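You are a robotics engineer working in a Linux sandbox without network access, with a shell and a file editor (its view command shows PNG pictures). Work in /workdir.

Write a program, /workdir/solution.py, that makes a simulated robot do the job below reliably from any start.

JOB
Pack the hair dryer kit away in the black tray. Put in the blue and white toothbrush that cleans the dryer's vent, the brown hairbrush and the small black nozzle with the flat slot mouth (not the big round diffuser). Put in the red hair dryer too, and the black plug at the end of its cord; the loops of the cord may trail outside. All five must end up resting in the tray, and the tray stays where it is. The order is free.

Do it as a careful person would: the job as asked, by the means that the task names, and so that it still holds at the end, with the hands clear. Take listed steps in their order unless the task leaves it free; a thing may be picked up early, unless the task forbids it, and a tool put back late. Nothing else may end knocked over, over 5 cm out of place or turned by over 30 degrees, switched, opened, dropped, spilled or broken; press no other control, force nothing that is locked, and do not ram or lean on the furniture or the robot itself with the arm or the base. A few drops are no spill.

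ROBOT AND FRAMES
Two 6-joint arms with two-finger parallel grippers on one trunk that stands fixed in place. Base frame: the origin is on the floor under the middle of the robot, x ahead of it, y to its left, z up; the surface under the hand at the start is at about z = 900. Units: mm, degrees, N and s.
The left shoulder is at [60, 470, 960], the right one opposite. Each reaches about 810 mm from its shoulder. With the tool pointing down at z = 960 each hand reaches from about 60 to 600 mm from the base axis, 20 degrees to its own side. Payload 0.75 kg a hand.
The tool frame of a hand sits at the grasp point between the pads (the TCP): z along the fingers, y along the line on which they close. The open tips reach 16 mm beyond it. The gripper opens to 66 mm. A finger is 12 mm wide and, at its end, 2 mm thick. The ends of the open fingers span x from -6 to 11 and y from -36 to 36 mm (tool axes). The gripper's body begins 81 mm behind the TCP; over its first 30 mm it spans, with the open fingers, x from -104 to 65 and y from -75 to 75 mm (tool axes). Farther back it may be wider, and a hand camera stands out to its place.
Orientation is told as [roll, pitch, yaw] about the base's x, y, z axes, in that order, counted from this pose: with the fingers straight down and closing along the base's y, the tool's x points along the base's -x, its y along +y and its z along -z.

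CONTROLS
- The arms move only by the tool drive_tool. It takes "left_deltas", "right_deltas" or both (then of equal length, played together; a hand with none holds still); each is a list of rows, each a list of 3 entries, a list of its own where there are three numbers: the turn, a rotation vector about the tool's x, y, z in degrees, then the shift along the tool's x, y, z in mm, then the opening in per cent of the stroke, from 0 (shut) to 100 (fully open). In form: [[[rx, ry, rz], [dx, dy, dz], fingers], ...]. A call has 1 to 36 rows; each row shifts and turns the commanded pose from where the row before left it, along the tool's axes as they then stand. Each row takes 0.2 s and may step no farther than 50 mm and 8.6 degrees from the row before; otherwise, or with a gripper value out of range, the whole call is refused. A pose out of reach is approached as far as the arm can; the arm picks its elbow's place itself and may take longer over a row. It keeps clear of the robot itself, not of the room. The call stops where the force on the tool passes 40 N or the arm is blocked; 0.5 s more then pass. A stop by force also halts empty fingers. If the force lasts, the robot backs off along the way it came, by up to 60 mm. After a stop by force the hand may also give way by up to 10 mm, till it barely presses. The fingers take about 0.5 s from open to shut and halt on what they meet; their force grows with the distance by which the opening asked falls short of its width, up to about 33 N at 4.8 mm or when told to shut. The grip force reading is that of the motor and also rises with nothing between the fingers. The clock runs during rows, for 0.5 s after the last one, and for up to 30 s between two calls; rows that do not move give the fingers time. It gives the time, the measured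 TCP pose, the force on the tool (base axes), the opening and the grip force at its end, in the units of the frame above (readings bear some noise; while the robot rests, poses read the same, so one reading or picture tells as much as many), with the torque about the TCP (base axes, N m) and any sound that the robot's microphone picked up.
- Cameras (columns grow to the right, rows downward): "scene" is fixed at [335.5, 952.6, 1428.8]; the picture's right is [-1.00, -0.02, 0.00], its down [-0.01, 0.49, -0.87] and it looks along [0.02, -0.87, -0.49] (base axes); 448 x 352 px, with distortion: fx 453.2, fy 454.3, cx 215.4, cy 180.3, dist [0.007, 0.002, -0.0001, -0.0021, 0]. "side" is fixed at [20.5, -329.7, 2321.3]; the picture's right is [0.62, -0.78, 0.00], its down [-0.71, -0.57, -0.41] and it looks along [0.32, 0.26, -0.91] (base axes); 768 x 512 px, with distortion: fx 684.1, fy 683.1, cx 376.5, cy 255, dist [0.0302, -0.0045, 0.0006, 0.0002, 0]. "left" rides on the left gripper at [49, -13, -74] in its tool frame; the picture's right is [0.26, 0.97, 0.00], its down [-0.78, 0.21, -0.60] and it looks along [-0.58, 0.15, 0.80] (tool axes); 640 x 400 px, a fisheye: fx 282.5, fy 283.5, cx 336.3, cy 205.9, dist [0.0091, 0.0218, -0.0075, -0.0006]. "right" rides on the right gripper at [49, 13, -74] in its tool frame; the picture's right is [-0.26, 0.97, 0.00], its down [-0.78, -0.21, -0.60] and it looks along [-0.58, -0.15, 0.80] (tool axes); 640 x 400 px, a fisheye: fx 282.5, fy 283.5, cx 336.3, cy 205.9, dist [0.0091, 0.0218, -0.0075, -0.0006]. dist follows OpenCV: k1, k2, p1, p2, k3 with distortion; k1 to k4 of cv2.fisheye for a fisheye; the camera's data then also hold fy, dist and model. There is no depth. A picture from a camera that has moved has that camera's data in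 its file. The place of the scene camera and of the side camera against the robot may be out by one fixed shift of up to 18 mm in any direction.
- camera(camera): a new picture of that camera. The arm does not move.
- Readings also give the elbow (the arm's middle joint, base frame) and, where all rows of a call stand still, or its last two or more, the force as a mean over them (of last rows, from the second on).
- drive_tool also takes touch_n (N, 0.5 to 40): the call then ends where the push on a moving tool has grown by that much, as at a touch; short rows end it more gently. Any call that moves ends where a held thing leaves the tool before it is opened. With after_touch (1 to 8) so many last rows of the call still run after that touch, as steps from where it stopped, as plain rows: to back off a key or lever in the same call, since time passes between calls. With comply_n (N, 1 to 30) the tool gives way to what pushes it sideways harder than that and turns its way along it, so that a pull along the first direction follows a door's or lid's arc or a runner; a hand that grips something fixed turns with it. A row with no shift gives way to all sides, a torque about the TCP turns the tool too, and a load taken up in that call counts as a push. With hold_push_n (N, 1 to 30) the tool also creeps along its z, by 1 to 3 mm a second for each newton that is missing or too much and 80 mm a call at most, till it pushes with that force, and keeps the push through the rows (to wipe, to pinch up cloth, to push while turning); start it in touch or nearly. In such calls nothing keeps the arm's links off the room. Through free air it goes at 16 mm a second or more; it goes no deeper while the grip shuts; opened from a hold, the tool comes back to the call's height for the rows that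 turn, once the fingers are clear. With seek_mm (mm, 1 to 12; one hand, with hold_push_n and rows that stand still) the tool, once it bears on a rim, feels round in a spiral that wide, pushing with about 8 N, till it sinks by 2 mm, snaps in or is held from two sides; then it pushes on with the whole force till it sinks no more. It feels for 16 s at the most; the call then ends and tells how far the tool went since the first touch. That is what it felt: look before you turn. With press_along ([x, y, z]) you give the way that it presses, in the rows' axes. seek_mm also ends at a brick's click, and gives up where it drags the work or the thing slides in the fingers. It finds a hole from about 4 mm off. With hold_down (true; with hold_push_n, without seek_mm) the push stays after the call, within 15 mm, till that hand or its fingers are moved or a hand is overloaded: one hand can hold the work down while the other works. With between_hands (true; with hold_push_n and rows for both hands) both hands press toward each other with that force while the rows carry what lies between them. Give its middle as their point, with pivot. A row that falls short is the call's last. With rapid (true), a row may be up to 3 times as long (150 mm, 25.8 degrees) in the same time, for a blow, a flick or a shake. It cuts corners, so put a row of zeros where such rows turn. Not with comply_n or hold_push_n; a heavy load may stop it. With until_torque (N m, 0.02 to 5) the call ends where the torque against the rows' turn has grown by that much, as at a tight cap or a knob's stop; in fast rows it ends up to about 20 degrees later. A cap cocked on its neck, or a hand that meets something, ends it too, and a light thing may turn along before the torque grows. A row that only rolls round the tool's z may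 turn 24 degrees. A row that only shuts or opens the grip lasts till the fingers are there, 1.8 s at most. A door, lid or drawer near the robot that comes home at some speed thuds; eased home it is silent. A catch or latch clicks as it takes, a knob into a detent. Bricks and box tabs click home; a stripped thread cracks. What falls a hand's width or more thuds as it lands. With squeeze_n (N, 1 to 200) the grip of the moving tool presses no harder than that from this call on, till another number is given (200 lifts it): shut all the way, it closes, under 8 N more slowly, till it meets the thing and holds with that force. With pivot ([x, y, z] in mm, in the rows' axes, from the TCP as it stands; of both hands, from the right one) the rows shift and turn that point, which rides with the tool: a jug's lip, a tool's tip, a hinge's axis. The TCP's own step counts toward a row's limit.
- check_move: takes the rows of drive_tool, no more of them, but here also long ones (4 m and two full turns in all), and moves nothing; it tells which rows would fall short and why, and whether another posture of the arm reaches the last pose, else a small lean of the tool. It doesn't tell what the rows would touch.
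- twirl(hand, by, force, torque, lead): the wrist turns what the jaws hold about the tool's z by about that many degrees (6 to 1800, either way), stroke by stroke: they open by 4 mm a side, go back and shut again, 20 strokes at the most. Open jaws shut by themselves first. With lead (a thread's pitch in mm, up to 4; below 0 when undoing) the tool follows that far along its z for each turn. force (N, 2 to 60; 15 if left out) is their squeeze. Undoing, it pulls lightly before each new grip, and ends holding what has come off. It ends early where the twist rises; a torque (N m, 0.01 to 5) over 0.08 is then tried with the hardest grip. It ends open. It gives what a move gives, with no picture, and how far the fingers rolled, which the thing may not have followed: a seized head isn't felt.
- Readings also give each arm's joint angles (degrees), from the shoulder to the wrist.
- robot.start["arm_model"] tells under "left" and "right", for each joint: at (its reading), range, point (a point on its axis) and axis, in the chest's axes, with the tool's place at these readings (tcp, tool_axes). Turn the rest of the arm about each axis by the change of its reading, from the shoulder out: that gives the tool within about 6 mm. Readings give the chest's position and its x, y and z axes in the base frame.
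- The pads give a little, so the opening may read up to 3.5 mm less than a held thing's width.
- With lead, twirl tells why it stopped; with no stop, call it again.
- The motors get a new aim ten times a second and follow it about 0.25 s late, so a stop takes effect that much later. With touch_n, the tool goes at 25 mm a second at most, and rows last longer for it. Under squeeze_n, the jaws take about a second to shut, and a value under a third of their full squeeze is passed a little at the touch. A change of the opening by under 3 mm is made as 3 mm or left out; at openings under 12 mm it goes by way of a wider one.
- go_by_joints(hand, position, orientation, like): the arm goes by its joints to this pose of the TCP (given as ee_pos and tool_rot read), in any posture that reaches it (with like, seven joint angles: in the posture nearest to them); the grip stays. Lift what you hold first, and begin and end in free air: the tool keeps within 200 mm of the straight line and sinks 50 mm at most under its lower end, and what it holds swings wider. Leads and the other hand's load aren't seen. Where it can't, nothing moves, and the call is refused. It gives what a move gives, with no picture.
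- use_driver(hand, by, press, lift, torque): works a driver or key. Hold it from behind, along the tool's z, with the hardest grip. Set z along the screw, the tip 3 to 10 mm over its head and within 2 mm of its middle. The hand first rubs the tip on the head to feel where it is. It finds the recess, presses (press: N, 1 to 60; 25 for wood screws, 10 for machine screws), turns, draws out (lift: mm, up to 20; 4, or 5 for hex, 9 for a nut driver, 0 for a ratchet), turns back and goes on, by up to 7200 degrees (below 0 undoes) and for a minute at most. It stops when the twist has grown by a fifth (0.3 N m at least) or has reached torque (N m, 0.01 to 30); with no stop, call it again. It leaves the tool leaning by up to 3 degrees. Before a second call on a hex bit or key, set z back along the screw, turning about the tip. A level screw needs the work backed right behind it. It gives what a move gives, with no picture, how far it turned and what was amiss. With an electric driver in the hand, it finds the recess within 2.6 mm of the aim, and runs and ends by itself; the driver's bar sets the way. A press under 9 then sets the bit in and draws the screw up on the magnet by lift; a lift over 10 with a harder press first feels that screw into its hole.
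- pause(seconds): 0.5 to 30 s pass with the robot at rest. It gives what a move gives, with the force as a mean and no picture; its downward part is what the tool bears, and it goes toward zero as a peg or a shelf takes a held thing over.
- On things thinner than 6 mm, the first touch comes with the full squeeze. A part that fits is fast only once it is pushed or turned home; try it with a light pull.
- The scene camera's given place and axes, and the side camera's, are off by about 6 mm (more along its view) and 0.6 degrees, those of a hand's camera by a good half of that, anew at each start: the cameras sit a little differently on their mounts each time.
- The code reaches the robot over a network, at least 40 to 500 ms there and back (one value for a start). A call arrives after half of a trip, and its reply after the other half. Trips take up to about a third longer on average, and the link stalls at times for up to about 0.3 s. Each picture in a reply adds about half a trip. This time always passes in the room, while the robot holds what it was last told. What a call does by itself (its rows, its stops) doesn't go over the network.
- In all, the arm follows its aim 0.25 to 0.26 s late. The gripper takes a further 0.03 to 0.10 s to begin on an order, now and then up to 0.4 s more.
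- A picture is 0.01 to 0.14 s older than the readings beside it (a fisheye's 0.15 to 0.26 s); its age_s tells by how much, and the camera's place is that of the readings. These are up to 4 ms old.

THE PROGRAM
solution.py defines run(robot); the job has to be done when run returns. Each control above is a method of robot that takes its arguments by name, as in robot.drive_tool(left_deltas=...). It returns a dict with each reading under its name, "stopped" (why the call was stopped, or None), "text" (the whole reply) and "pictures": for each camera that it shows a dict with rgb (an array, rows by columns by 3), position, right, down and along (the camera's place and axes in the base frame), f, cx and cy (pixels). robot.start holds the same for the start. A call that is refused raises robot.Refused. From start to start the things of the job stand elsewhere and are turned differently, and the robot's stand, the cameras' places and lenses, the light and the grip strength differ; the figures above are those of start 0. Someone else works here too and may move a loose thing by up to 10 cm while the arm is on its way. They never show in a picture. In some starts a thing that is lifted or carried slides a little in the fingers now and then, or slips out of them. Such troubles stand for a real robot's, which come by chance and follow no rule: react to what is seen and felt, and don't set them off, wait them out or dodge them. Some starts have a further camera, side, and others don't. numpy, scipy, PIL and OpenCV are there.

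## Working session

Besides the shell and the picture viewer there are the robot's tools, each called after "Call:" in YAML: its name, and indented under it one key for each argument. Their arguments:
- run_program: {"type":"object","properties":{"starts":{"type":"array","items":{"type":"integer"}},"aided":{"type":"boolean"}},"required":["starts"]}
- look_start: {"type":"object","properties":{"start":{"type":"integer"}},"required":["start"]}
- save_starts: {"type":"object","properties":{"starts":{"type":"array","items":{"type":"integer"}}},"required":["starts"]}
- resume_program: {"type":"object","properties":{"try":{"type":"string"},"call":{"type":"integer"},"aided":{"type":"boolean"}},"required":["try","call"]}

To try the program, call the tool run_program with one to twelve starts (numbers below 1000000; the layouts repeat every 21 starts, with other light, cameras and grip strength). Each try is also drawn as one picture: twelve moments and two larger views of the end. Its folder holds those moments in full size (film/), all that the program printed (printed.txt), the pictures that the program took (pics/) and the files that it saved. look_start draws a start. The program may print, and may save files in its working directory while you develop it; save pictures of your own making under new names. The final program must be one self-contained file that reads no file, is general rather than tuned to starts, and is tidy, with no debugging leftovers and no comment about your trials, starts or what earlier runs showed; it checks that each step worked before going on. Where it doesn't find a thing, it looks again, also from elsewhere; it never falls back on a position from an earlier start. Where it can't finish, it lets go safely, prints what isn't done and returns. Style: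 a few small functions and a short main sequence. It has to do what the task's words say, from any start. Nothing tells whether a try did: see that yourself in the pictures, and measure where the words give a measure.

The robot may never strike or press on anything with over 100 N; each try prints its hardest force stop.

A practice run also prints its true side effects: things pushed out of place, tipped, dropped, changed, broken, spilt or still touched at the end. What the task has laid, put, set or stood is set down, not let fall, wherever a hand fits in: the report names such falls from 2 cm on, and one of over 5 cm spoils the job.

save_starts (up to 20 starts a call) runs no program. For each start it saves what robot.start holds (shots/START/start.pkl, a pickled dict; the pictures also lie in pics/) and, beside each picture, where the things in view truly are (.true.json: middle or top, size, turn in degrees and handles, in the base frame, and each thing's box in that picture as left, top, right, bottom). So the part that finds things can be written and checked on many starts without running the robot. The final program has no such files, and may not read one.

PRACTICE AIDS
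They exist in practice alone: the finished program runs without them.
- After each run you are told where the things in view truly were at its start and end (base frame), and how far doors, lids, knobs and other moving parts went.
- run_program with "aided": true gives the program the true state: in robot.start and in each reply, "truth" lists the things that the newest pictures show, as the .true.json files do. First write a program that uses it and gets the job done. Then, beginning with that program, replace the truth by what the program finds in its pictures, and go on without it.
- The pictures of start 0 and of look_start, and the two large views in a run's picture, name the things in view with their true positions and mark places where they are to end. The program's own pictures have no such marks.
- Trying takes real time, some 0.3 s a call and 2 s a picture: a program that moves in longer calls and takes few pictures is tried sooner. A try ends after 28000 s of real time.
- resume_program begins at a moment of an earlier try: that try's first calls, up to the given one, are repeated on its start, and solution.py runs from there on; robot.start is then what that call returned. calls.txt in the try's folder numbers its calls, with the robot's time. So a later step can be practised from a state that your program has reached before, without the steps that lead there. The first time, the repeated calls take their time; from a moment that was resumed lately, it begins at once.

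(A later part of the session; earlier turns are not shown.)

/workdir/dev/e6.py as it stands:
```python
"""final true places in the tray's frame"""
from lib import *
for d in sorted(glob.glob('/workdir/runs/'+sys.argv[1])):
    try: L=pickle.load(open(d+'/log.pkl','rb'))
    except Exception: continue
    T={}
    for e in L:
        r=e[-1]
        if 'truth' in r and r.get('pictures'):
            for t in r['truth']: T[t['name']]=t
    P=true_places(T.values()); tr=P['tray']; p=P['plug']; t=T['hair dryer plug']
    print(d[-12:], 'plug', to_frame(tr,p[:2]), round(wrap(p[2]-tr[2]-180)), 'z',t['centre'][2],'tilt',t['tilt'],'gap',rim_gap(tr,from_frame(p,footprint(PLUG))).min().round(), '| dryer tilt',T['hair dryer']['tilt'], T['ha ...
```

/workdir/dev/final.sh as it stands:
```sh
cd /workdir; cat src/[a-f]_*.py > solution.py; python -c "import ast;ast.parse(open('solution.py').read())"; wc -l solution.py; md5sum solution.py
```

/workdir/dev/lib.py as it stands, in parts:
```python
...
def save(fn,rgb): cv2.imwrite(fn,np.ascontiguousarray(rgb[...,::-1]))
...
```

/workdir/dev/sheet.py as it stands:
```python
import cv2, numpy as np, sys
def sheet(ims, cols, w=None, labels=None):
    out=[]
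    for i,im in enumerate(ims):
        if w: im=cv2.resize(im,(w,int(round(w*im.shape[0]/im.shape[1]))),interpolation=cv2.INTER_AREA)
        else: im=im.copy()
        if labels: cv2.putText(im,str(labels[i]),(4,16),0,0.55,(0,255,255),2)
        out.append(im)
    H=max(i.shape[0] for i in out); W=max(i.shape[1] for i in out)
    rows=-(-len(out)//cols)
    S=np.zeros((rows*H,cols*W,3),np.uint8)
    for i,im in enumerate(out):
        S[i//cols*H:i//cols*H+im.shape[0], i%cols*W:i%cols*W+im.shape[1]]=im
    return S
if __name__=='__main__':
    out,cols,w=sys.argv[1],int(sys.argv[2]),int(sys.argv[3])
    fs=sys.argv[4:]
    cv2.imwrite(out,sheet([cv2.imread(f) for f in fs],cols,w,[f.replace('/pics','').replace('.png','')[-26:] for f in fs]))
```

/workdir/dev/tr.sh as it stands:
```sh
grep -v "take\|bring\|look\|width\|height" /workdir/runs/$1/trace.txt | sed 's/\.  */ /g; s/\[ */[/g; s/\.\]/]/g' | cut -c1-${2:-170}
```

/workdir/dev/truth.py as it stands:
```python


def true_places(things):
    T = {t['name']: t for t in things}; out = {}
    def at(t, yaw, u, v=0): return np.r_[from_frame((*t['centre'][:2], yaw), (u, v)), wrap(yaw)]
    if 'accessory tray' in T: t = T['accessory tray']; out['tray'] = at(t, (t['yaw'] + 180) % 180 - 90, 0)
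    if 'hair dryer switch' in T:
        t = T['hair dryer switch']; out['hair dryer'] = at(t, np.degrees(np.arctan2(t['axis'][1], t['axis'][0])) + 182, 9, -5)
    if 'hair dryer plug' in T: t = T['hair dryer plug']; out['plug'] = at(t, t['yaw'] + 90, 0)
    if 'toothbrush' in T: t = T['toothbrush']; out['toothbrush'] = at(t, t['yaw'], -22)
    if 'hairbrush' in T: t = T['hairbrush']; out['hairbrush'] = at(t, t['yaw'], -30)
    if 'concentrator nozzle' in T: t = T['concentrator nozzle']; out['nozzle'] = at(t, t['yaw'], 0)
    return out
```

View /workdir/runs/023_start211/film.png

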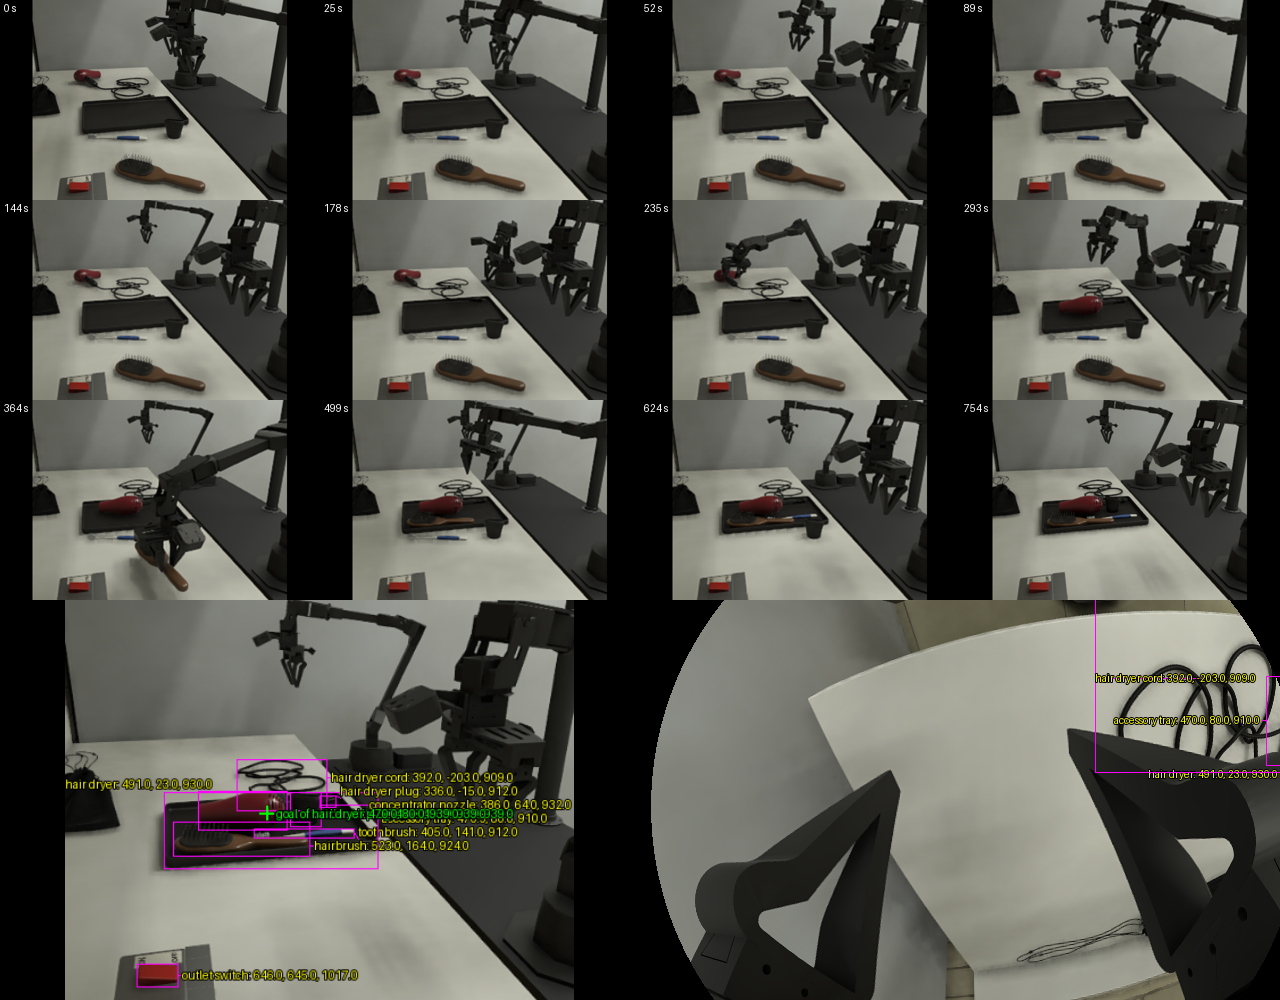

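```bash
cd /workdir/dev; python e6.py '01[5-9]*'; python e6.py '02*'; cat r3.py; bash tr.sh 023_start212 | grep -v swing
```

```text
015_start126 plug [-129.  -97.] 3 z 913.0 tilt 90 gap 10.0 | dryer tilt 98 930.0 gaps [21, 4, 13, 61] tilts [3, 11, 0]
015_start127 plug [-127.  -85.] 4 z 912.0 tilt 94 gap 12.0 | dryer tilt 98 930.0 gaps [12, 12, 11, 18] tilts [3, 0, 0]
015_start131 plug [-126. -100.] 10 z 913.0 tilt 93 gap 5.0 | dryer tilt 98 930.0 gaps [14, 22, 6, 50] tilts [3, 0, 0]
015_start133 plug [-128. -113.] 5 z 912.0 tilt 93 gap -6.0 | dryer tilt 98 930.0 gaps [9, 7, 26, 20] tilts [3, 11, 0]
015_start139 plug [-120. -106.] 14 z 912.0 tilt 94 gap -2.0 | dryer tilt 98 930.0 gaps [12, 9, 33, 16] tilts [3, 0, 0]
015_start140 plug [-129. -114.] 2 z 915.0 tilt 83 gap -7.0 | dryer tilt 98 932.0 gaps [15, 11, 26, 23] tilts [3, 11, 0]
015_start141 plug [-145. -100.] 12 z 912.0 tilt 94 gap -7.0 | dryer tilt 98 930.0 gaps [16, 16, 11, 56] tilts [3, 11, 0]
015_start142 plug [-131. -115.] -4 z 915.0 tilt 82 gap -6.0 | dryer tilt 98 930.0 gaps [24, 13, 27, 23] tilts [3, 0, 0]
015_start143 plug [-108.  -97.] -4 z 913.0 tilt 89 gap 12.0 | dryer tilt 98 931.0 gaps [14, 1, 17, 25] tilts [3, 11, 0]
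015_start144 plug [-127.  -79.] 3 z 913.0 tilt 92 gap 12.0 | dryer tilt 98 930.0 gaps [2, 19, 20, 38] tilts [3, 11, 0]
016_start149 plug [-127. -114.] -1 z 914.0 tilt 85 gap -6.0 | dryer tilt 98 932.0 gaps [13, 18, 26, 33] tilts [3, 0, 0]
016_start150 plug [-133. -106.] 13 z 912.0 tilt 94 gap -1.0 | dryer tilt 98 930.0 gaps [6, 18, 23, 30] tilts [3, 0, 0]
016_start151 plug [-107.3  -74.1] -12 z 913.0 tilt 92 gap 31.0 | dryer tilt 98 930.0 gaps [5, 10, 11, 60] tilts [3, 0, 0]
016_start153 plug [-140.  -78.] 13 z 913.0 tilt 93 gap -2.0 | dryer tilt 98 930.0 gaps [20, 2, 4, 33] tilts [3, 11, 0]
016_start155 plug [-136.  -65.] 1 z 913.0 tilt 91 gap 3.0 | dryer tilt 98 930.0 gaps [10, 5, 16, 33] tilts [3, 0, 0]
016_start156 plug [-125.  -82.] 13 z 913.0 tilt 92 gap 13.0 | dryer tilt 98 930.0 gaps [20, 2, 10, 60] tilts [3, 0, 0]
016_start157 plug [-123.  -88.] -2 z 913.0 tilt 93 gap 16.0 | dryer tilt 98 931.0 gaps [7, 19, 23, 37] tilts [3, 0, 0]
016_start158 plug [-143.6  -89.5] 13 z 913.0 tilt 93 gap -5.0 | dryer tilt 98 930.0 gaps [14, 8, 18, 30] tilts [3, 0, 0]
016_start159 plug [-139.2  -29.2] 5 z 912.0 tilt 95 gap -1.0 | dryer tilt 98 930.0 gaps [45, 6, 18, 21] tilts [3, 0, 0]
016_start164 plug [-128.5  -86.8] 7 z 912.0 tilt 94 gap 10.0 | dryer tilt 98 930.0 gaps [7, 8, 14, 9] tilts [3, 11, 0]
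016_start166 plug [-127. -114.] 2 z 914.0 tilt 86 gap -7.0 | dryer tilt 98 930.0 gaps [13, 9, 27, 27] tilts [3, 0, 0]
016_start167 plug [113.    7.6] 98 z 914.0 tilt 87 gap 43.0 | dryer tilt 98 930.0 gaps [-4, 20, -25, -78] tilts [3, 0, 0]
018_start167 plug [-126.9 -105.8] 15 z 913.0 tilt 93 gap -2.0 | dryer tilt 98 930.0 gaps [14, 20, -32, 28] tilts [3, 11, 0]
019_start167 plug [-125.8 -104.8] 15 z 913.0 tilt 93 gap -1.0 | dryer tilt 98 930.0 gaps [14, 19, 16, -129] tilts [3, 0, 0]
020_start159 plug [-136.  -68.] -3 z 912.0 tilt 94 gap 3.0 | dryer tilt 98 931.0 gaps [13, 12, 16, 20] tilts [3, 0, 0]
020_start168 plug [-123.3  -72.9] 4 z 913.0 tilt 92 gap 15.0 | dryer tilt 98 930.0 gaps [4, 3, 16, 49] tilts [3, 0, 0]
020_start169 plug [-131. -100.] 11 z 912.0 tilt 94 gap 5.0 | dryer tilt 98 930.0 gaps [16, 5, 9, 62] tilts [3, 0, 0]
020_start171 plug [-129.  -92.] 15 z 912.0 tilt 94 gap 10.0 | dryer tilt 98 929.0 gaps [3, 13, 15, 30] tilts [3, 11, 0]
020_start172 plug [-138.7  -66.4] 2 z 913.0 tilt 92 gap 0.0 | dryer tilt 98 930.0 gaps [10, 32, -2, 24] tilts [3, 0, 0]
020_start174 plug [-113.  -77.] 3 z 913.0 tilt 93 gap 26.0 | dryer tilt 98 930.0 gaps [15, 9, 14, 21] tilts [3, 11, 0]
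020_start176 plug [-133.1  -62.7] -5 z 913.0 tilt 91 gap 5.0 | dryer tilt 98 930.0 gaps [3, 9, 9, 32] tilts [3, 11, 0]
020_start178 plug [-124.  -89.] -1 z 913.0 tilt 93 gap 15.0 | dryer tilt 98 930.0 gaps [-15, 16, 26, 29] tilts [3, 0, 0]
020_start179 plug [-111.5  -86.1] 11 z 912.0 tilt 93 gap 19.0 | dryer tilt 98 930.0 gaps [14, 13, 12, 67] tilts [3, 174, 0]
020_start180 plug [-145.8  -45.5] -6 z 913.0 tilt 90 gap -7.0 | dryer tilt 98 929.0 gaps [-1, 10, 19, 18] tilts [3, 0, 0]
020_start183 plug [-130.  -84.] 0 z 913.0 tilt 89 gap 9.0 | dryer tilt 98 930.0 gaps [-19, 13, 15, 32] tilts [3, 0, 0]
020_start188 plug [-145.3  -64.3] 14 z 912.0 tilt 95 gap -7.0 | dryer tilt 98 930.0 gaps [10, 6, 18, 27] tilts [3, 96, 0]
021_start169 plug [-127.  -76.] 5 z 912.0 tilt 95 gap 12.0 | dryer tilt 98 930.0 gaps [9, 12, 11, 24] tilts [3, 0, 0]
021_start174 plug [-122.  -71.] 0 z 913.0 tilt 92 gap 17.0 | dryer tilt 98 930.0 gaps [23, 1, 10, 24] tilts [3, 11, 0]
021_start188 plug [-124.3  -98.2] 9 z 912.0 tilt 93 gap 7.0 | dryer tilt 98 930.0 gaps [12, 8, 8, 59] tilts [3, 0, 0]
022_start191 plug [-126.  -116.2] -2 z 915.0 tilt 83 gap -8.0 | dryer tilt 98 932.0 gaps [14, 14, 28, 28] tilts [3, 0, 0]
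022_start194 plug [-114.  -89.] -3 z 913.0 tilt 93 gap 20.0 | dryer tilt 98 930.0 gaps [-15, 16, 20, 20] tilts [3, 11, 0]
022_start196 plug [-129. -115.] -2 z 914.0 tilt 85 gap -6.0 | dryer tilt 98 932.0 gaps [10, 2, 11, 65] tilts [3, 0, 0]
022_start198 plug [-104.  -95.] -2 z 914.0 tilt 88 gap 14.0 | dryer tilt 98 930.0 gaps [24, 1, 18, 48] tilts [3, 0, 0]
022_start199 plug [-123.  -97.] -5 z 913.0 tilt 93 gap 13.0 | dryer tilt 98 930.0 gaps [-17, 17, 25, 36] tilts [3, 0, 0]
022_start202 plug [-125. -100.] 1 z 913.0 tilt 92 gap 8.0 | dryer tilt 98 930.0 gaps [-16, 16, 13, 24] tilts [3, 0, 0]
022_start203 plug [-128. -115.] -4 z 915.0 tilt 83 gap -6.0 | dryer tilt 98 932.0 gaps [19, 13, 30, 25] tilts [3, 11, 0]
022_start205 plug [-133. -115.] -4 z 915.0 tilt 82 gap -6.0 | dryer tilt 98 931.0 gaps [14, 20, 28, 36] tilts [3, 11, 0]
022_start206 plug [-97. -82.] -1 z 913.0 tilt 93 gap 26.0 | dryer tilt 98 930.0 gaps [25, 3, 18, 66] tilts [3, 0, 0]
022_start207 plug [-135. -111.] 9 z 914.0 tilt 87 gap -5.0 | dryer tilt 98 930.0 gaps [18, 11, 28, 56] tilts [3, 0, 0]
022_start208 plug [-133. -114.] -4 z 915.0 tilt 82 gap -5.0 | dryer tilt 98 930.0 gaps [15, 14, 28, 22] tilts [3, 11, 0]
022_start210 plug [-118.  -91.] -4 z 913.0 tilt 93 gap 18.0 | dryer tilt 98 930.0 gaps [15, 3, 12, 32] tilts [3, 11, 0]
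023_start211 plug [-134.  -95.] 15 z 912.0 tilt 95 gap 5.0 | dryer tilt 98 930.0 gaps [6, 7, 16, 62] tilts [3, 0, 0]
023_start212 plug [-131. -114.] -1 z 915.0 tilt 83 gap -6.0 | dryer tilt 98 932.0 gaps [0, 20, 27, 32] tilts [3, 11, 0]
from lib import *
ims=[];lab=[]
for spec in sys.argv[1:]:
    d,ids=spec.split(':'); arms,out=replay(d)
    for i in map(int,ids.split(',')):
        ims.append(np.uint8(255*(out[i][0].picture['rgb']/255.)**.7)); lab.append(f'{d[4:]} {i}')
save('/workdir/v/a.png',sheet(ims,3,500,lab))
survey [466.7  34.9   0.8] 2568 TRUE [470 30 0] [-0.6  0.4  0 -0.6  3 -3.5  0 -0.4 -0 ] [46.9 -13.7 -78.3] [1.7  0.3  0.1 -3 -0.7 -3.5  0.1 -0.2 -0.2] [46.7  15.5 -71.9]
   note hair dryer [626 -404 -62] TRUE [620 -411 -59] | 0.80 [626 -404 -62] 0.80 [626 -404 -62] 0.37 [642 -535 116]
   note hairbrush [458 462 -56] TRUE [471 455 -56] | 0.82 [458 462 -56] 0.82 [459 462 -56] 0.32 [440 490 128]
   note toothbrush [514 233 4] TRUE [522 227 3] | 0.83 [514 233 4] 0.83 [514 233 4] 0.65 [502 232 -176]
   note nozzle [336 235 -18] TRUE [342 232 -19] | 0.80 [336 235 -18] 0.80 [336 235 -18] 0.79 [336 236 -18]
   note plug [377 -137 -178] TRUE [376 -140 -178] | 1.05 [377 -137 -178] 0.97 [378 -137 -178] 0.97 [378 -137 -178]
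PLAN plug right 11.0 grasp [0 14.9 180 5 0 ] goal [347.7 -46.7 160.8] [-120 -80 160.8]
   note plug [377 -137 -176] TRUE [376 -140 -178] | 0.90 [377 -137 -176] 0.90 [377 -137 -176] 0.28 [472 -95 6]
   note plug [376 -137 -176] TRUE [376 -140 -178] | 0.89 [376 -137 -176] 0.89 [376 -137 -176] 0.67 [318 -142 4]
   tray [466.4  34.2   0.7] 990 TRUE [470 30 0]
   note plug [341 -82 178] TRUE [342 -84 176] | 0.80 [341 -82 178] 0.25 [450 -81 140] 0.19 [397 -96 4]
PLAN hair dryer right 15.4 grasp [0 22.1  0 35 0 ] goal [496.8   4.6  75.7] [30 -30 75.7]
   note hair dryer [626 -407 -64] TRUE [620 -411 -59] | 0.57 [626 -407 -64] 0.57 [626 -407 -64] 0.24 [606 -356 108]
   note hair dryer [628 -403 -56] TRUE [620 -411 -59] | 0.39 [628 -403 -56] 0.38 [628 -404 -56] 0.33 [717 -462 -116]
   tray [466.3  34.3   0.5] 810 TRUE [470 30 0]
   note hair dryer [501 11 70] TRUE [506 3 74] | 0.50 [501 11 70] 0.50 [502 10 72] 0.29 [582 100 -120]
   note plug [338 -81 -178] TRUE [340 -84 179] | 0.76 [338 -81 -178] 0.74 [338 -80 -176] 0.20 [443 -172 -2]
PLAN toothbrush left 10.0 grasp [-50 14.9   0 5 0 ] goal [495.5 124.5   0.5] [30 90 0.5]
   note toothbrush [512 233 4] TRUE [522 227 3] | 0.99 [512 233 4] 0.99 [512 233 4] 0.72 [525 234 -176]
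   note toothbrush [604 200 2] TRUE [616 192 2] | 1.14 [604 200 2] 0.85 [595 200 -176] 0.62 [528 186 0]
TROUBLE the toothbrush is not where it was.
PLAN toothbrush left 24.2 grasp [-25 16.8   0 20 0 ] goal [475.5 124.3   0.5] [10 90 0.5]
   note toothbrush [604 200 4] TRUE [616 192 2] | 0.92 [604 200 4] 0.92 [604 200 4] 0.68 [619 200 -178]
   note toothbrush [604 200 2] TRUE [616 192 2] | 1.03 [604 200 2] 1.03 [604 200 2] 0.67 [592 198 -178]
   tray [467.4  33.2   0.6] 898 TRUE [471 28 0]
   note hair dryer [507 2 76] TRUE [507 1 73] | 0.61 [507 2 76] 0.60 [507 3 74] 0.33 [588 102 -114]
   note toothbrush [480 125 1] TRUE [488 118 0] | 1.07 [480 125 1] 1.05 [481 124 2] 0.65 [495 125 -178]
   note plug [340 -83 -178] TRUE [340 -86 179] | 0.76 [340 -83 -178] 0.75 [339 -82 -176] 0.22 [319 -94 166]
PLAN nozzle left 1.2 grasp [0 20.3  0 15 0 ] goal [347.9 -18 270.6] [-120 -50 270.6]
   note nozzle [334 236 -18] TRUE [342 232 -19] | 0.85 [334 236 -18] 0.85 [334 236 -18] 0.85 [334 236 -18]
   note nozzle [334 236 -20] TRUE [342 232 -19] | 0.83 [334 236 -22] 0.83 [334 236 -22] 0.83 [334 236 -20]
   tray [467.4  33 0.5] 834 TRUE [471 28 0]
   note hair dryer [507 2 76] TRUE [507 1 73] | 0.60 [507 2 76] 0.60 [507 2 76] 0.36 [590 99 -116]
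   note toothbrush [480 124 2] TRUE [488 118 0] | 1.04 [480 124 2] 1.03 [480 124 1] 0.73 [461 123 -178]
   note nozzle [347 -20 -87] TRUE [352 -21 -88] | 0.62 [347 -20 -87] 0.61 [347 -20 -88] 0.61 [347 -20 -88]
   note plug [340 -83 -178] TRUE [340 -86 179] | 0.75 [340 -83 -178] 0.71 [340 -82 -178] 0.28 [367 24 -94]
PLAN hairbrush left 5.2 grasp [0 18 0 0 0] goal [367.1  72.1 310.5] [-100 40 310.5]
   note hairbrush [458 466 -56] TRUE [471 455 -56] | 0.75 [458 466 -56] 0.75 [458 466 -56] 0.31 [439 491 128]
   note hairbrush [457 466 -56] TRUE [471 455 -56] | 0.77 [457 466 -56] 0.77 [457 466 -56] 0.30 [440 491 126]
   tray [467.5  33 0.5] 946 TRUE [471 28 0]
   note hair dryer [517 -3 72] TRUE [516 -2 70] | 0.50 [517 -3 72] 0.49 [515 -2 72] 0.31 [598 93 -118]
   note hairbrush [369 71 -48] TRUE [378 63 -50] | 0.73 [369 71 -48] 0.72 [369 70 -47] 0.32 [347 95 132]
   note toothbrush [480 124 2] TRUE [488 118 0] | 1.06 [480 124 2] 1.06 [479 124 2] 0.74 [460 123 -178]
   note nozzle [347 -20 -88] TRUE [352 -21 -88] | 0.61 [347 -20 -88] 0.61 [347 -20 -87] 0.61 [347 -20 -88]
   note plug [339 -83 -178] TRUE [340 -86 179] | 0.74 [339 -83 -178] 0.71 [340 -83 -180] 0.25 [404 -15 114]
END all five things lie in the tray.
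```

```bash
cd /workdir/dev; grep -n "look" ../runs/023_start212/trace.txt | tail -3; grep -n "look" ../runs/022_start205/trace.txt | tail -2; cat lib.py; ls ../runs/023_start212 ../runs/023_start212/pics | head -20; ls ../runs/023_start212/pics | tail -3
```

```text
195:   look 80 call 338 left [ 426.2  164.1 1090.9  -30.2   24.8   -0.4]
200:   look 81 call 342 right [ 335.8  -36.4 1020.    57.3    8.9   -0.4]
202:   look 82 call 345 right [ 330.2 -102.2 1019.    54.3    9.6   -0.2]
327:   look 116 call 450 right [ 351.2  -51.  1019.    55.5    9.    -0.6]
329:   look 117 call 453 right [ 327.5 -101.4 1022.1   53.7    9.8    0. ]
import sys,glob,json,pickle,time; sys.path.insert(0,'/workdir/dev')
for _f in sorted(glob.glob('/workdir/src/[a-f]_*.py'))+['/workdir/dev/truth.py']: exec(compile(open(_f).read(),_f,'exec'))
from sheet import sheet
_vi=View.__init__
def _vi2(self,arm,picture): _vi(self,arm,picture); self.picture=picture
View.__init__=_vi2
def trace(*a): pass
def truth(t): return ''
np.set_printoptions(linewidth=200,suppress=True,precision=1)
def save(fn,rgb): cv2.imwrite(fn,np.ascontiguousarray(rgb[...,::-1]))
class Fake:
    def __init__(s,start): s.start=start
def shot(s):
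    d=pickle.load(open(f'/workdir/shots/{s}/start.pkl','rb')); th=[]
    for f in glob.glob(f'/workdir/shots/{s}/pics/*.true.json'): th+=json.load(open(f))['things']
    P=true_places(th)
    if 'hair dryer' not in P or 'plug' not in P:
        c=np.array([t for t in th if t['name']=='hair dryer'][0]['centre'][:2]); P['hair dryer']=np.r_[c+[22.5,21.4],-57.5]; P['plug']=np.r_[c+[-227,296],180]
    return d,P
def load(d):
    """views of a run: (view, truth places at that time)"""
    L=pickle.load(open(f'/workdir/runs/{d}/log.pkl','rb')); st=L[0][-1]; arms={n:Arm(Fake(st),n) for n in('left','right')}
    s=int(d.split('start')[1]); P=dict(shot(s%21)[1]); out=[]
    for e in L[1:]:
        r=e[-1]
        if 'left_ee_pos' in r:
            for a in arms.values(): a.read(r)
        if 'truth' in r and r.get('pictures'): P.update(true_places(r['truth']))
        for c,p in r.get('pictures',{}).items():
            if c in arms: out.append((View(arms[c],p),dict(P)))
    return arms,out
ERR=np.array([1.,.6,.6,3,3,3,.35,.35,.35])
def dif(p,q,th): 
    d=np.r_[to_frame(q,p[:2]),wrap(p[2]-q[2])]
    if th is NOZZLE: d[2]=wrap(2*d[2])/2
    return d
def draw(v,th,place,surface,im=None,col=(0,255,0)):
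    im=v.picture['rgb'].copy() if im is None else im
    for c,pts in th.parts:
        u=v.pixels(from_frame(place,pts)+[0,0,surface]); cv2.polylines(im,[np.int32(cv2.convexHull(np.float32(u))*16)],True,col if c else (255,255,0),1,cv2.LINE_AA,4)
    return im
def replay(d):
    """views of a full run with the calibration of the first survey"""
    arms,out=load(d); S=pickle.load(open(f'/workdir/runs/{d}/state.pkl','rb'))
    for name,err,eye in S[::-1][:max(len(S)-20,1)]: arms[name].errors,arms[name].eye=err,eye
    return arms,out
def probe(*a): pass
../runs/023_start212:
calls.txt
film
film.png
log.pkl
pics
printed.txt
solution.py
state.pkl
trace.txt

../runs/023_start212/pics:
000_left.json
000_left.png
000_right.json
000_right.png
000_scene.json
000_scene.png
000_side.json
000_side.png
385_right.png
388_right.json
388_right.png
```

```bash
cd /workdir/dev; export OMP_NUM_THREADS=1; cat > z1.py <<'E'
from lib import *
ims=[]
for d in sys.argv[1:]:
    f=sorted(glob.glob(f'/workdir/runs/{d}/pics/*_right.png'))[-1]
    im=cv2.imread(f)[...,::-1]; im=np.uint8(255*(im/255.)**.55)
    ims.append(cv2.resize(im[0:260,170:500],None,fx=2,fy=2,interpolation=cv2.INTER_CUBIC))
save('/workdir/v/a.png',np.hstack(ims))
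E
python z1.py 023_start212 022_start205
```

```text
(no output)
```

View /workdir/v/a.png

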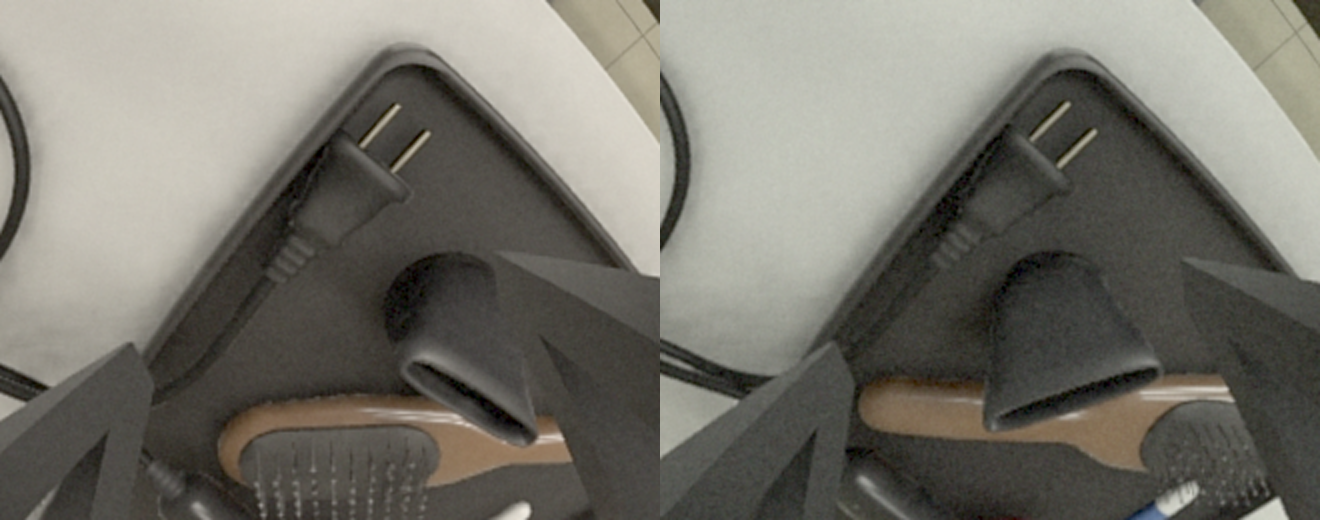

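```bash
cd /workdir; bash dev/final.sh
```

```text
1107 solution.py
aa03754c758264f6914e0e08055d6d26  solution.py
```

Call:
run_program:
  starts: [213,214,215,216,217,218,219,220,221,222,223,224]

```text
start 213: the program ran to its end; ended at 662 s after 402 calls; force stops 0; side effects: none; picture: runs/024_start213/film.png
truly, at the start (base frame, mm): toothbrush middle [581.0, 319.0, 908.0], turned -81.0 degrees; accessory tray middle [470.0, 30.0, 910.0], turned -90.0 degrees; hairbrush middle [369.0, 388.0, 920.0], turned 29.0 degrees; concentrator nozzle middle [340.0, 236.0, 928.0], turned -151.0 degrees; hair dryer plug middle [376.0, -140.0, 909.0], turned 92.0 degrees; hair dryer middle [600.0, -436.0, 921.0], turned 130.0 degrees; hair dryer cord middle [441.0, -316.0, 905.0]
truly, at the end (base frame, mm): toothbrush middle [517.0, 120.0, 912.0], turned 0.0 degrees; accessory tray middle [470.0, 30.0, 910.0], turned -90.0 degrees; hairbrush middle [394.0, 39.0, 924.0], turned 122.0 degrees; concentrator nozzle middle [352.0, -19.0, 932.0], turned 120.0 degrees; hair dryer plug middle [340.0, -85.0, 915.0], turned 87.0 degrees; hair dryer middle [534.0, -12.0, 932.0], turned -98.0 degrees; hair dryer cord middle [424.0, -280.0, 910.0]
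truly, parts that move: hair dryer switch slides from 0 (shut) to 22 (open) mm: 0 at the start, 0 to 0 on the way, 0 at the end; fan wheel turns from 0 (shut) to 360 (open) degrees: 0 at the start, -1.9 to 0 on the way, -1.9 at the end; outlet switch turns from -12 (shut) to 12 (open) degrees: -12 at the start, -12 to -12 on the way, -12 at the end; right grey cupboard door turns from 0 (shut) to 108 (open) degrees: 0 at the start, 0 to 0 on the way, 0 at the end; middle yellow cupboard door turns from 0 (shut) to 108 (open) degrees: 0 at the start, 0 to 0 on the way, 0 at the end
Done: all five things lie in the tray.

start 214: the program ran to its end; ended at 782 s after 439 calls; force stops 0; side effects: none; picture: runs/024_start214/film.png
truly, at the start (base frame, mm): toothbrush middle [575.0, 280.0, 908.0], turned 27.0 degrees; accessory tray middle [567.0, 79.0, 910.0], turned -89.0 degrees; hairbrush middle [501.0, 498.0, 920.0], turned -106.0 degrees; concentrator nozzle middle [419.0, 275.0, 928.0], turned 0.0 degrees; hair dryer plug middle [426.0, -90.0, 909.0], turned 92.0 degrees; hair dryer middle [650.0, -386.0, 921.0], turned 130.0 degrees; hair dryer cord middle [490.0, -266.0, 905.0]
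truly, at the end (base frame, mm): toothbrush middle [602.0, 178.0, 912.0], turned 2.0 degrees; accessory tray middle [567.0, 77.0, 910.0], turned -89.0 degrees; hairbrush middle [584.0, 131.0, 924.0], turned -9.0 degrees; concentrator nozzle middle [451.0, 85.0, 932.0], turned -179.0 degrees; hair dryer plug middle [432.0, -14.0, 913.0], turned 90.0 degrees; hair dryer middle [546.0, -10.0, 929.0], turned -116.0 degrees; hair dryer cord middle [449.0, -212.0, 909.0]; outlet switch middle [696.0, 645.0, 1017.0], turned to -12.0 degrees (shut -12.0, open 12.0)
truly, parts that move: outlet switch turns from -12 (shut) to 12 (open) degrees: -12 at the start, -12 to -12 on the way, -12 at the end; fan wheel turns from 0 (shut) to 360 (open) degrees: 0 at the start, -2.8 to 0.1 on the way, -2.7 at the end; hair dryer switch slides from 0 (shut) to 22 (open) mm: 0 at the start, 0 to 0 on the way, 0 at the end
Trying again: the nozzle is not where it was.
Done: all five things lie in the tray.

start 215: the program ran to its end; ended at 908 s after 432 calls; force stops 0; side effects: none; picture: runs/024_start215/film.png
truly, at the start (base frame, mm): toothbrush middle [598.0, 285.0, 908.0], turned 19.0 degrees; accessory tray middle [520.0, 80.0, 910.0], turned -90.0 degrees; hairbrush middle [450.0, 491.0, 920.0], turned 152.0 degrees; concentrator nozzle middle [393.0, 263.0, 928.0], turned -174.0 degrees; hair dryer plug middle [426.0, -90.0, 909.0], turned 92.0 degrees; hair dryer middle [650.0, -386.0, 921.0], turned 130.0 degrees; comb middle [450.0, 1000.0, 902.0], turned -90.0 degrees; hair dryer cord middle [491.0, -266.0, 905.0]
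truly, at the end (base frame, mm): toothbrush middle [455.0, 135.0, 912.0], turned -9.0 degrees; accessory tray middle [520.0, 80.0, 910.0], turned -90.0 degrees; hairbrush middle [575.0, 152.0, 924.0], turned -10.0 degrees; concentrator nozzle middle [410.0, 84.0, 932.0], turned 30.0 degrees; hair dryer plug middle [402.0, -9.0, 912.0], turned 87.0 degrees; hair dryer middle [534.0, 3.0, 930.0], turned -109.0 degrees; hair dryer cord middle [443.0, -221.0, 909.0]; outlet switch middle [696.0, 645.0, 1017.0], turned to -12.0 degrees (shut -12.0, open 12.0)
truly, parts that move: hair dryer switch slides from 0 (shut) to 22 (open) mm: 0 at the start, 0 to 0 on the way, 0 at the end; outlet switch turns from -12 (shut) to 12 (open) degrees: -12 at the start, -12 to -12 on the way, -12 at the end; fan wheel turns from 0 (shut) to 360 (open) degrees: 0 at the start, -0.6 to 0.2 on the way, -0.6 at the end
Trying again: the toothbrush is not in the fingers.
Done: all five things lie in the tray.

start 216: the program ran to its end; ended at 748 s after 450 calls; force stops 0; side effects: none; picture: runs/024_start216/film.png
truly, at the start (base frame, mm): toothbrush middle [585.0, 340.0, 908.0], turned -16.0 degrees; accessory tray middle [520.0, 130.0, 910.0], turned -90.0 degrees; hairbrush middle [432.0, 483.0, 920.0], turned 150.0 degrees; concentrator nozzle middle [372.0, 344.0, 928.0], turned 4.0 degrees; hair dryer plug middle [426.0, -40.0, 909.0], turned 92.0 degrees; hair dryer middle [650.0, -336.0, 921.0], turned 130.0 degrees; comb middle [450.0, 1050.0, 902.0], turned -90.0 degrees; hair dryer cord middle [491.0, -216.0, 905.0]
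truly, at the end (base frame, mm): toothbrush middle [378.0, 147.0, 912.0], turned -100.0 degrees; accessory tray middle [522.0, 129.0, 910.0], turned -90.0 degrees; hairbrush middle [580.0, 212.0, 924.0], turned -10.0 degrees; concentrator nozzle middle [432.0, 120.0, 932.0], turned 59.0 degrees; hair dryer plug middle [413.0, 52.0, 913.0], turned 95.0 degrees; hair dryer middle [537.0, 90.0, 930.0], turned -110.0 degrees; outlet switch middle [696.0, 695.0, 1017.0], turned to -12.0 degrees (shut -12.0, open 12.0)
truly, parts that move: outlet switch turns from -12 (shut) to 12 (open) degrees: -12 at the start, -12 to -12 on the way, -12 at the end; hair dryer switch slides from 0 (shut) to 22 (open) mm: 0 at the start, 0 to 0 on the way, 0 at the end; fan wheel turns from 0 (shut) to 360 (open) degrees: -3.1 at the start, -3.1 to -0.3 on the way, -0.3 at the end
Trying again: the hairbrush is not where it was.
Done: all five things lie in the tray.

start 217: the program ran to its end; ended at 685 s after 418 calls; force stops 0; side effects: none; picture: runs/024_start217/film.png
truly, at the start (base frame, mm): toothbrush middle [558.0, 246.0, 908.0], turned 8.0 degrees; accessory tray middle [470.0, 30.0, 910.0], turned -90.0 degrees; hairbrush middle [543.0, 379.0, 920.0], turned -156.0 degrees; concentrator nozzle middle [293.0, 341.0, 928.0], turned -118.0 degrees; hair dryer plug middle [376.0, -140.0, 909.0], turned 92.0 degrees; hair dryer middle [600.0, -436.0, 921.0], turned 130.0 degrees; hair dryer cord middle [441.0, -316.0, 905.0]
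truly, at the end (base frame, mm): toothbrush middle [325.0, 51.0, 912.0], turned 100.0 degrees; accessory tray middle [470.0, 30.0, 910.0], turned -90.0 degrees; hairbrush middle [483.0, 114.0, 924.0], turned -9.0 degrees; concentrator nozzle middle [380.0, 60.0, 932.0], turned 151.0 degrees; hair dryer plug middle [335.0, -72.0, 912.0], turned 105.0 degrees; hair dryer middle [490.0, -29.0, 929.0], turned -111.0 degrees; hair dryer cord middle [391.0, -257.0, 909.0]
truly, parts that move: fan wheel turns from 0 (shut) to 360 (open) degrees: 0 at the start, -1.3 to 0.4 on the way, -1.3 at the end; outlet switch turns from -12 (shut) to 12 (open) degrees: -12 at the start, -12 to -12 on the way, -12 at the end; hair dryer switch slides from 0 (shut) to 22 (open) mm: 0 at the start, 0 to 0 on the way, 0 at the end
Done: all five things lie in the tray.

start 218: the program ran to its end; ended at 759 s after 441 calls; force stops 0; side effects: none; picture: runs/024_start218/film.png
truly, at the start (base frame, mm): toothbrush middle [566.0, 301.0, 908.0], turned 9.0 degrees; accessory tray middle [520.0, 130.0, 910.0], turned -90.0 degrees; hairbrush middle [592.0, 493.0, 920.0], turned -93.0 degrees; concentrator nozzle middle [372.0, 342.0, 928.0], turned -166.0 degrees; hair dryer plug middle [426.0, -40.0, 909.0], turned 92.0 degrees; hair dryer middle [650.0, -336.0, 921.0], turned 130.0 degrees; hair dryer cord middle [491.0, -216.0, 905.0]
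truly, at the end (base frame, mm): toothbrush middle [451.0, 198.0, 912.0], turned 0.0 degrees; accessory tray middle [520.0, 128.0, 910.0], turned -90.0 degrees; hairbrush middle [578.0, 211.0, 924.0], turned -10.0 degrees; concentrator nozzle middle [405.0, 126.0, 932.0], turned -28.0 degrees; hair dryer plug middle [382.0, 68.0, 913.0], turned 97.0 degrees; hair dryer middle [531.0, 88.0, 930.0], turned -110.0 degrees
truly, parts that move: fan wheel turns from 0 (shut) to 360 (open) degrees: 0 at the start, -6.8 to 0 on the way, -4.9 at the end; hair dryer switch slides from 0 (shut) to 22 (open) mm: 0 at the start, 0 to 0 on the way, 0 at the end; outlet switch turns from -12 (shut) to 12 (open) degrees: -12 at the start, -12 to -12 on the way, -12 at the end
Trying again: the left arm was stopped in row 3 (left hand): the held thing left the tool; the commanded pose is now the measured one.
Trying again: the nozzle is not where it was.
Done: all five things lie in the tray.

start 219: the program ran to its end; ended at 726 s after 394 calls; force stops 0; side effects: none; picture: runs/024_start219/film.png
truly, at the start (base frame, mm): toothbrush middle [657.0, 277.0, 908.0], turned -172.0 degrees; accessory tray middle [520.0, 80.0, 910.0], turned -90.0 degrees; hairbrush middle [579.0, 412.0, 920.0], turned 5.0 degrees; concentrator nozzle middle [404.0, 272.0, 928.0], turned 103.0 degrees; hair dryer plug middle [426.0, -90.0, 909.0], turned 92.0 degrees; hair dryer middle [650.0, -386.0, 921.0], turned 130.0 degrees; comb middle [450.0, 1000.0, 902.0], turned -90.0 degrees; hair dryer cord middle [490.0, -266.0, 905.0]; outlet switch middle [696.0, 645.0, 1017.0], turned to -12.0 degrees (shut -12.0, open 12.0)
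truly, at the end (base frame, mm): toothbrush middle [412.0, 72.0, 912.0], turned -129.0 degrees; accessory tray middle [520.0, 80.0, 910.0], turned -90.0 degrees; hairbrush middle [562.0, 161.0, 924.0], turned -9.0 degrees; concentrator nozzle middle [406.0, 149.0, 932.0], turned -179.0 degrees; hair dryer plug middle [393.0, -8.0, 912.0], turned 95.0 degrees; hair dryer middle [534.0, 39.0, 930.0], turned -108.0 degrees; hair dryer cord middle [453.0, -200.0, 909.0]; outlet switch middle [696.0, 645.0, 1017.0], turned to -12.0 degrees (shut -12.0, open 12.0)
truly, parts that move: outlet switch turns from -12 (shut) to 12 (open) degrees: -12 at the start, -12 to -12 on the way, -12 at the end; hair dryer switch slides from 0 (shut) to 22 (open) mm: 0 at the start, 0 to 0 on the way, 0 at the end; fan wheel turns from 0 (shut) to 360 (open) degrees: -0.9 at the start, -0.9 to 1.7 on the way, 1.7 at the end
Done: all five things lie in the tray.

start 220: the program ran to its end; ended at 732 s after 395 calls; force stops 0; side effects: none; picture: runs/024_start220/film.png
truly, at the start (base frame, mm): toothbrush middle [632.0, 270.0, 908.0], turned 163.0 degrees; accessory tray middle [520.0, 80.0, 910.0], turned -90.0 degrees; hairbrush middle [381.0, 433.0, 920.0], turned 46.0 degrees; concentrator nozzle middle [484.0, 272.0, 928.0], turned 120.0 degrees; hair dryer plug middle [426.0, -90.0, 909.0], turned 92.0 degrees; hair dryer middle [650.0, -386.0, 921.0], turned 130.0 degrees; hair dryer cord middle [491.0, -266.0, 905.0]
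truly, at the end (base frame, mm): toothbrush middle [573.0, 181.0, 912.0], turned 180.0 degrees; accessory tray middle [520.0, 80.0, 910.0], turned -90.0 degrees; hairbrush middle [400.0, 91.0, 924.0], turned 70.0 degrees; concentrator nozzle middle [457.0, 36.0, 932.0], turned -30.0 degrees; hair dryer plug middle [417.0, -17.0, 914.0], turned 91.0 degrees; hair dryer middle [557.0, 58.0, 930.0], turned -97.0 degrees; hair dryer cord middle [486.0, -205.0, 909.0]; outlet switch middle [696.0, 645.0, 1017.0], turned to -12.0 degrees (shut -12.0, open 12.0)
truly, parts that move: hair dryer switch slides from 0 (shut) to 22 (open) mm: 0 at the start, 0 to 0 on the way, 0 at the end; outlet switch turns from -12 (shut) to 12 (open) degrees: -12 at the start, -12 to -12 on the way, -12 at the end; fan wheel turns from 0 (shut) to 360 (open) degrees: 0 at the start, -1.6 to 2.2 on the way, 0.3 at the end; right grey cupboard door turns from 0 (shut) to 108 (open) degrees: 0 at the start, 0 to 0 on the way, 0 at the end
Trying again: the toothbrush is not where it was.
Done: all five things lie in the tray.

start 221: the program ran to its end; ended at 982 s after 606 calls; force stops 0; side effects: none; picture: runs/024_start221/film.png
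truly, at the start (base frame, mm): toothbrush middle [631.0, 320.0, 908.0], turned -11.0 degrees; accessory tray middle [447.0, 137.0, 910.0], turned 91.0 degrees; hairbrush middle [397.0, 476.0, 920.0], turned 23.0 degrees; concentrator nozzle middle [444.0, 331.0, 928.0], turned -83.0 degrees; hair dryer plug middle [426.0, -40.0, 909.0], turned 92.0 degrees; hair dryer middle [650.0, -336.0, 921.0], turned 130.0 degrees; hair dryer cord middle [491.0, -216.0, 905.0]
truly, at the end (base frame, mm): toothbrush middle [350.0, 168.0, 912.0], turned -48.0 degrees; accessory tray middle [447.0, 135.0, 910.0], turned 91.0 degrees; hairbrush middle [485.0, 214.0, 924.0], turned -179.0 degrees; concentrator nozzle middle [326.0, 102.0, 932.0], turned 29.0 degrees; hair dryer plug middle [337.0, 40.0, 913.0], turned 94.0 degrees; hair dryer middle [492.0, 76.0, 931.0], turned -111.0 degrees; hair dryer cord middle [414.0, -159.0, 910.0]
truly, parts that move: fan wheel turns from 0 (shut) to 360 (open) degrees: 0 at the start, -2 to 1.1 on the way, 1.1 at the end; hair dryer switch slides from 0 (shut) to 22 (open) mm: 0 at the start, 0 to 0 on the way, 0 at the end; outlet switch turns from -12 (shut) to 12 (open) degrees: -12 at the start, -12 to -12 on the way, -12 at the end
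Done: all five things lie in the tray.

start 222: the program ran to its end; ended at 823 s after 384 calls; force stops 0; side effects: none; picture: runs/024_start222/film.png
truly, at the start (base frame, mm): toothbrush middle [588.0, 359.0, 908.0], turned 11.0 degrees; accessory tray middle [520.0, 130.0, 910.0], turned -90.0 degrees; hairbrush middle [518.0, 559.0, 920.0], turned -53.0 degrees; concentrator nozzle middle [369.0, 315.0, 928.0], turned 178.0 degrees; hair dryer plug middle [426.0, -40.0, 909.0], turned 92.0 degrees; hair dryer middle [650.0, -336.0, 921.0], turned 130.0 degrees; hair dryer cord middle [491.0, -216.0, 905.0]; comb middle [450.0, 1050.0, 902.0], turned -90.0 degrees
truly, at the end (base frame, mm): toothbrush middle [457.0, 199.0, 912.0], turned 1.0 degrees; accessory tray middle [520.0, 130.0, 910.0], turned -90.0 degrees; hairbrush middle [580.0, 215.0, 924.0], turned -13.0 degrees; concentrator nozzle middle [397.0, 139.0, 932.0], turned -150.0 degrees; hair dryer plug middle [380.0, 53.0, 913.0], turned 101.0 degrees; hair dryer middle [524.0, 93.0, 930.0], turned -108.0 degrees
truly, parts that move: outlet switch turns from -12 (shut) to 12 (open) degrees: -12 at the start, -12 to -12 on the way, -12 at the end; hair dryer switch slides from 0 (shut) to 22 (open) mm: 0 at the start, 0 to 0 on the way, 0 at the end; fan wheel turns from 0 (shut) to 360 (open) degrees: -2.5 at the start, -2.5 to 2.3 on the way, 2 at the end
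Done: all five things lie in the tray.

start 223: the program ran to its end; ended at 730 s after 381 calls; force stops 0; side effects: none; picture: runs/024_start223/film.png
truly, at the start (base frame, mm): toothbrush middle [543.0, 272.0, 908.0], turned 162.0 degrees; accessory tray middle [520.0, 80.0, 910.0], turned -90.0 degrees; hairbrush middle [569.0, 448.0, 920.0], turned -51.0 degrees; concentrator nozzle middle [406.0, 372.0, 928.0], turned -71.0 degrees; hair dryer plug middle [426.0, -90.0, 909.0], turned 92.0 degrees; hair dryer middle [650.0, -386.0, 921.0], turned 130.0 degrees; hair dryer cord middle [491.0, -266.0, 905.0]; hair dryer switch middle [670.0, -351.0, 942.0], slid to 0.0 (shut 0.0, open 22.0)
truly, at the end (base frame, mm): toothbrush middle [382.0, 88.0, 912.0], turned -90.0 degrees; accessory tray middle [520.0, 80.0, 910.0], turned -90.0 degrees; hairbrush middle [529.0, 152.0, 924.0], turned -9.0 degrees; concentrator nozzle middle [432.0, 88.0, 932.0], turned -57.0 degrees; hair dryer plug middle [408.0, -22.0, 913.0], turned 91.0 degrees; hair dryer middle [534.0, 0.0, 930.0], turned -111.0 degrees; hair dryer cord middle [443.0, -225.0, 909.0]; outlet switch middle [696.0, 645.0, 1017.0], turned to -12.0 degrees (shut -12.0, open 12.0)
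truly, parts that move: hair dryer switch slides from 0 (shut) to 22 (open) mm: 0 at the start, 0 to 0 on the way, 0 at the end; outlet switch turns from -12 (shut) to 12 (open) degrees: -12 at the start, -12 to -12 on the way, -12 at the end; right grey cupboard door turns from 0 (shut) to 108 (open) degrees: 0 at the start, 0 to 0 on the way, 0 at the end; fan wheel turns from 0 (shut) to 360 (open) degrees: -1.4 at the start, -1.4 to -1.4 on the way, -1.4 at the end
Done: all five things lie in the tray.

start 224: the program ran to its end; ended at 856 s after 512 calls; force stops 0; side effects: none; picture: runs/024_start224/film.png
truly, at the start (base frame, mm): toothbrush middle [516.0, 233.0, 908.0], turned -11.0 degrees; accessory tray middle [470.0, 30.0, 910.0], turned -90.0 degrees; hairbrush middle [474.0, 451.0, 920.0], turned -122.0 degrees; concentrator nozzle middle [292.0, 235.0, 928.0], turned -85.0 degrees; hair dryer plug middle [376.0, -140.0, 909.0], turned 92.0 degrees; hair dryer middle [600.0, -436.0, 921.0], turned 130.0 degrees; hair dryer cord middle [441.0, -316.0, 905.0]
truly, at the end (base frame, mm): toothbrush middle [326.0, 46.0, 912.0], turned -100.0 degrees; accessory tray middle [470.0, 30.0, 910.0], turned -90.0 degrees; hairbrush middle [527.0, 114.0, 924.0], turned 0.0 degrees; concentrator nozzle middle [373.0, 5.0, 932.0], turned -54.0 degrees; hair dryer plug middle [351.0, -64.0, 913.0], turned 106.0 degrees; hair dryer middle [487.0, -6.0, 930.0], turned -105.0 degrees; hair dryer cord middle [403.0, -247.0, 909.0]; outlet switch middle [646.0, 595.0, 1017.0], turned to -12.0 degrees (shut -12.0, open 12.0)
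truly, parts that move: hair dryer switch slides from 0 (shut) to 22 (open) mm: 0 at the start, 0 to 0 on the way, 0 at the end; outlet switch turns from -12 (shut) to 12 (open) degrees: -12 at the start, -12 to -12 on the way, -12 at the end; right grey cupboard door turns from 0 (shut) to 108 (open) degrees: 0 at the start, 0 to 0 on the way, 0 at the end; fan wheel turns from 0 (shut) to 360 (open) degrees: -0.6 at the start, -0.6 to -0.2 on the way, -0.2 at the end
Trying again: the hair dryer is not where it was.
Done: all five things lie in the tray.
```

```bash
cd /workdir/dev; export OMP_NUM_THREADS=1; ls ../runs/024_start214 ../runs/024_start214/film; tail -25 ../runs/024_start214/calls.txt | cut -c1-150; ls ../runs/024_start214/pics | tail -20
```

```text
../runs/024_start214:
calls.txt
film
film.png
pics
printed.txt
solution.py

../runs/024_start214/film:
00_0s.png
01_26s.png
02_53s.png
03_90s.png
04_146s.png
05_183s.png
06_237s.png
07_296s.png
08_371s.png
09_512s.png
10_632s.png
11_782s.png
415 722.3 s drive_tool
416 723.7 s drive_tool
417 724.7 s drive_tool
418 725.8 s pause
419 725.9 s camera
420 727.8 s drive_tool
421 728.9 s pause
422 729.0 s camera
423 732.7 s drive_tool
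424 733.8 s pause
425 733.9 s camera
426 737.0 s drive_tool
427 738.1 s pause
428 738.2 s camera
429 742.9 s drive_tool
430 744.0 s pause
431 744.1 s camera
432 760.2 s drive_tool
433 761.3 s pause
434 761.4 s camera
435 767.7 s drive_tool
436 773.9 s drive_tool
437 775.0 s pause
438 775.1 s camera
439 781.8 s drive_tool
434_left.json
434_left.png
437_left.json
437_left.png
440_left.json
440_left.png
465_left.json
465_left.png
468_left.json
468_left.png
471_left.json
471_left.png
474_left.json
474_left.png
478_left.json
478_left.png
481_left.json
481_left.png
485_right.json
485_right.png
```

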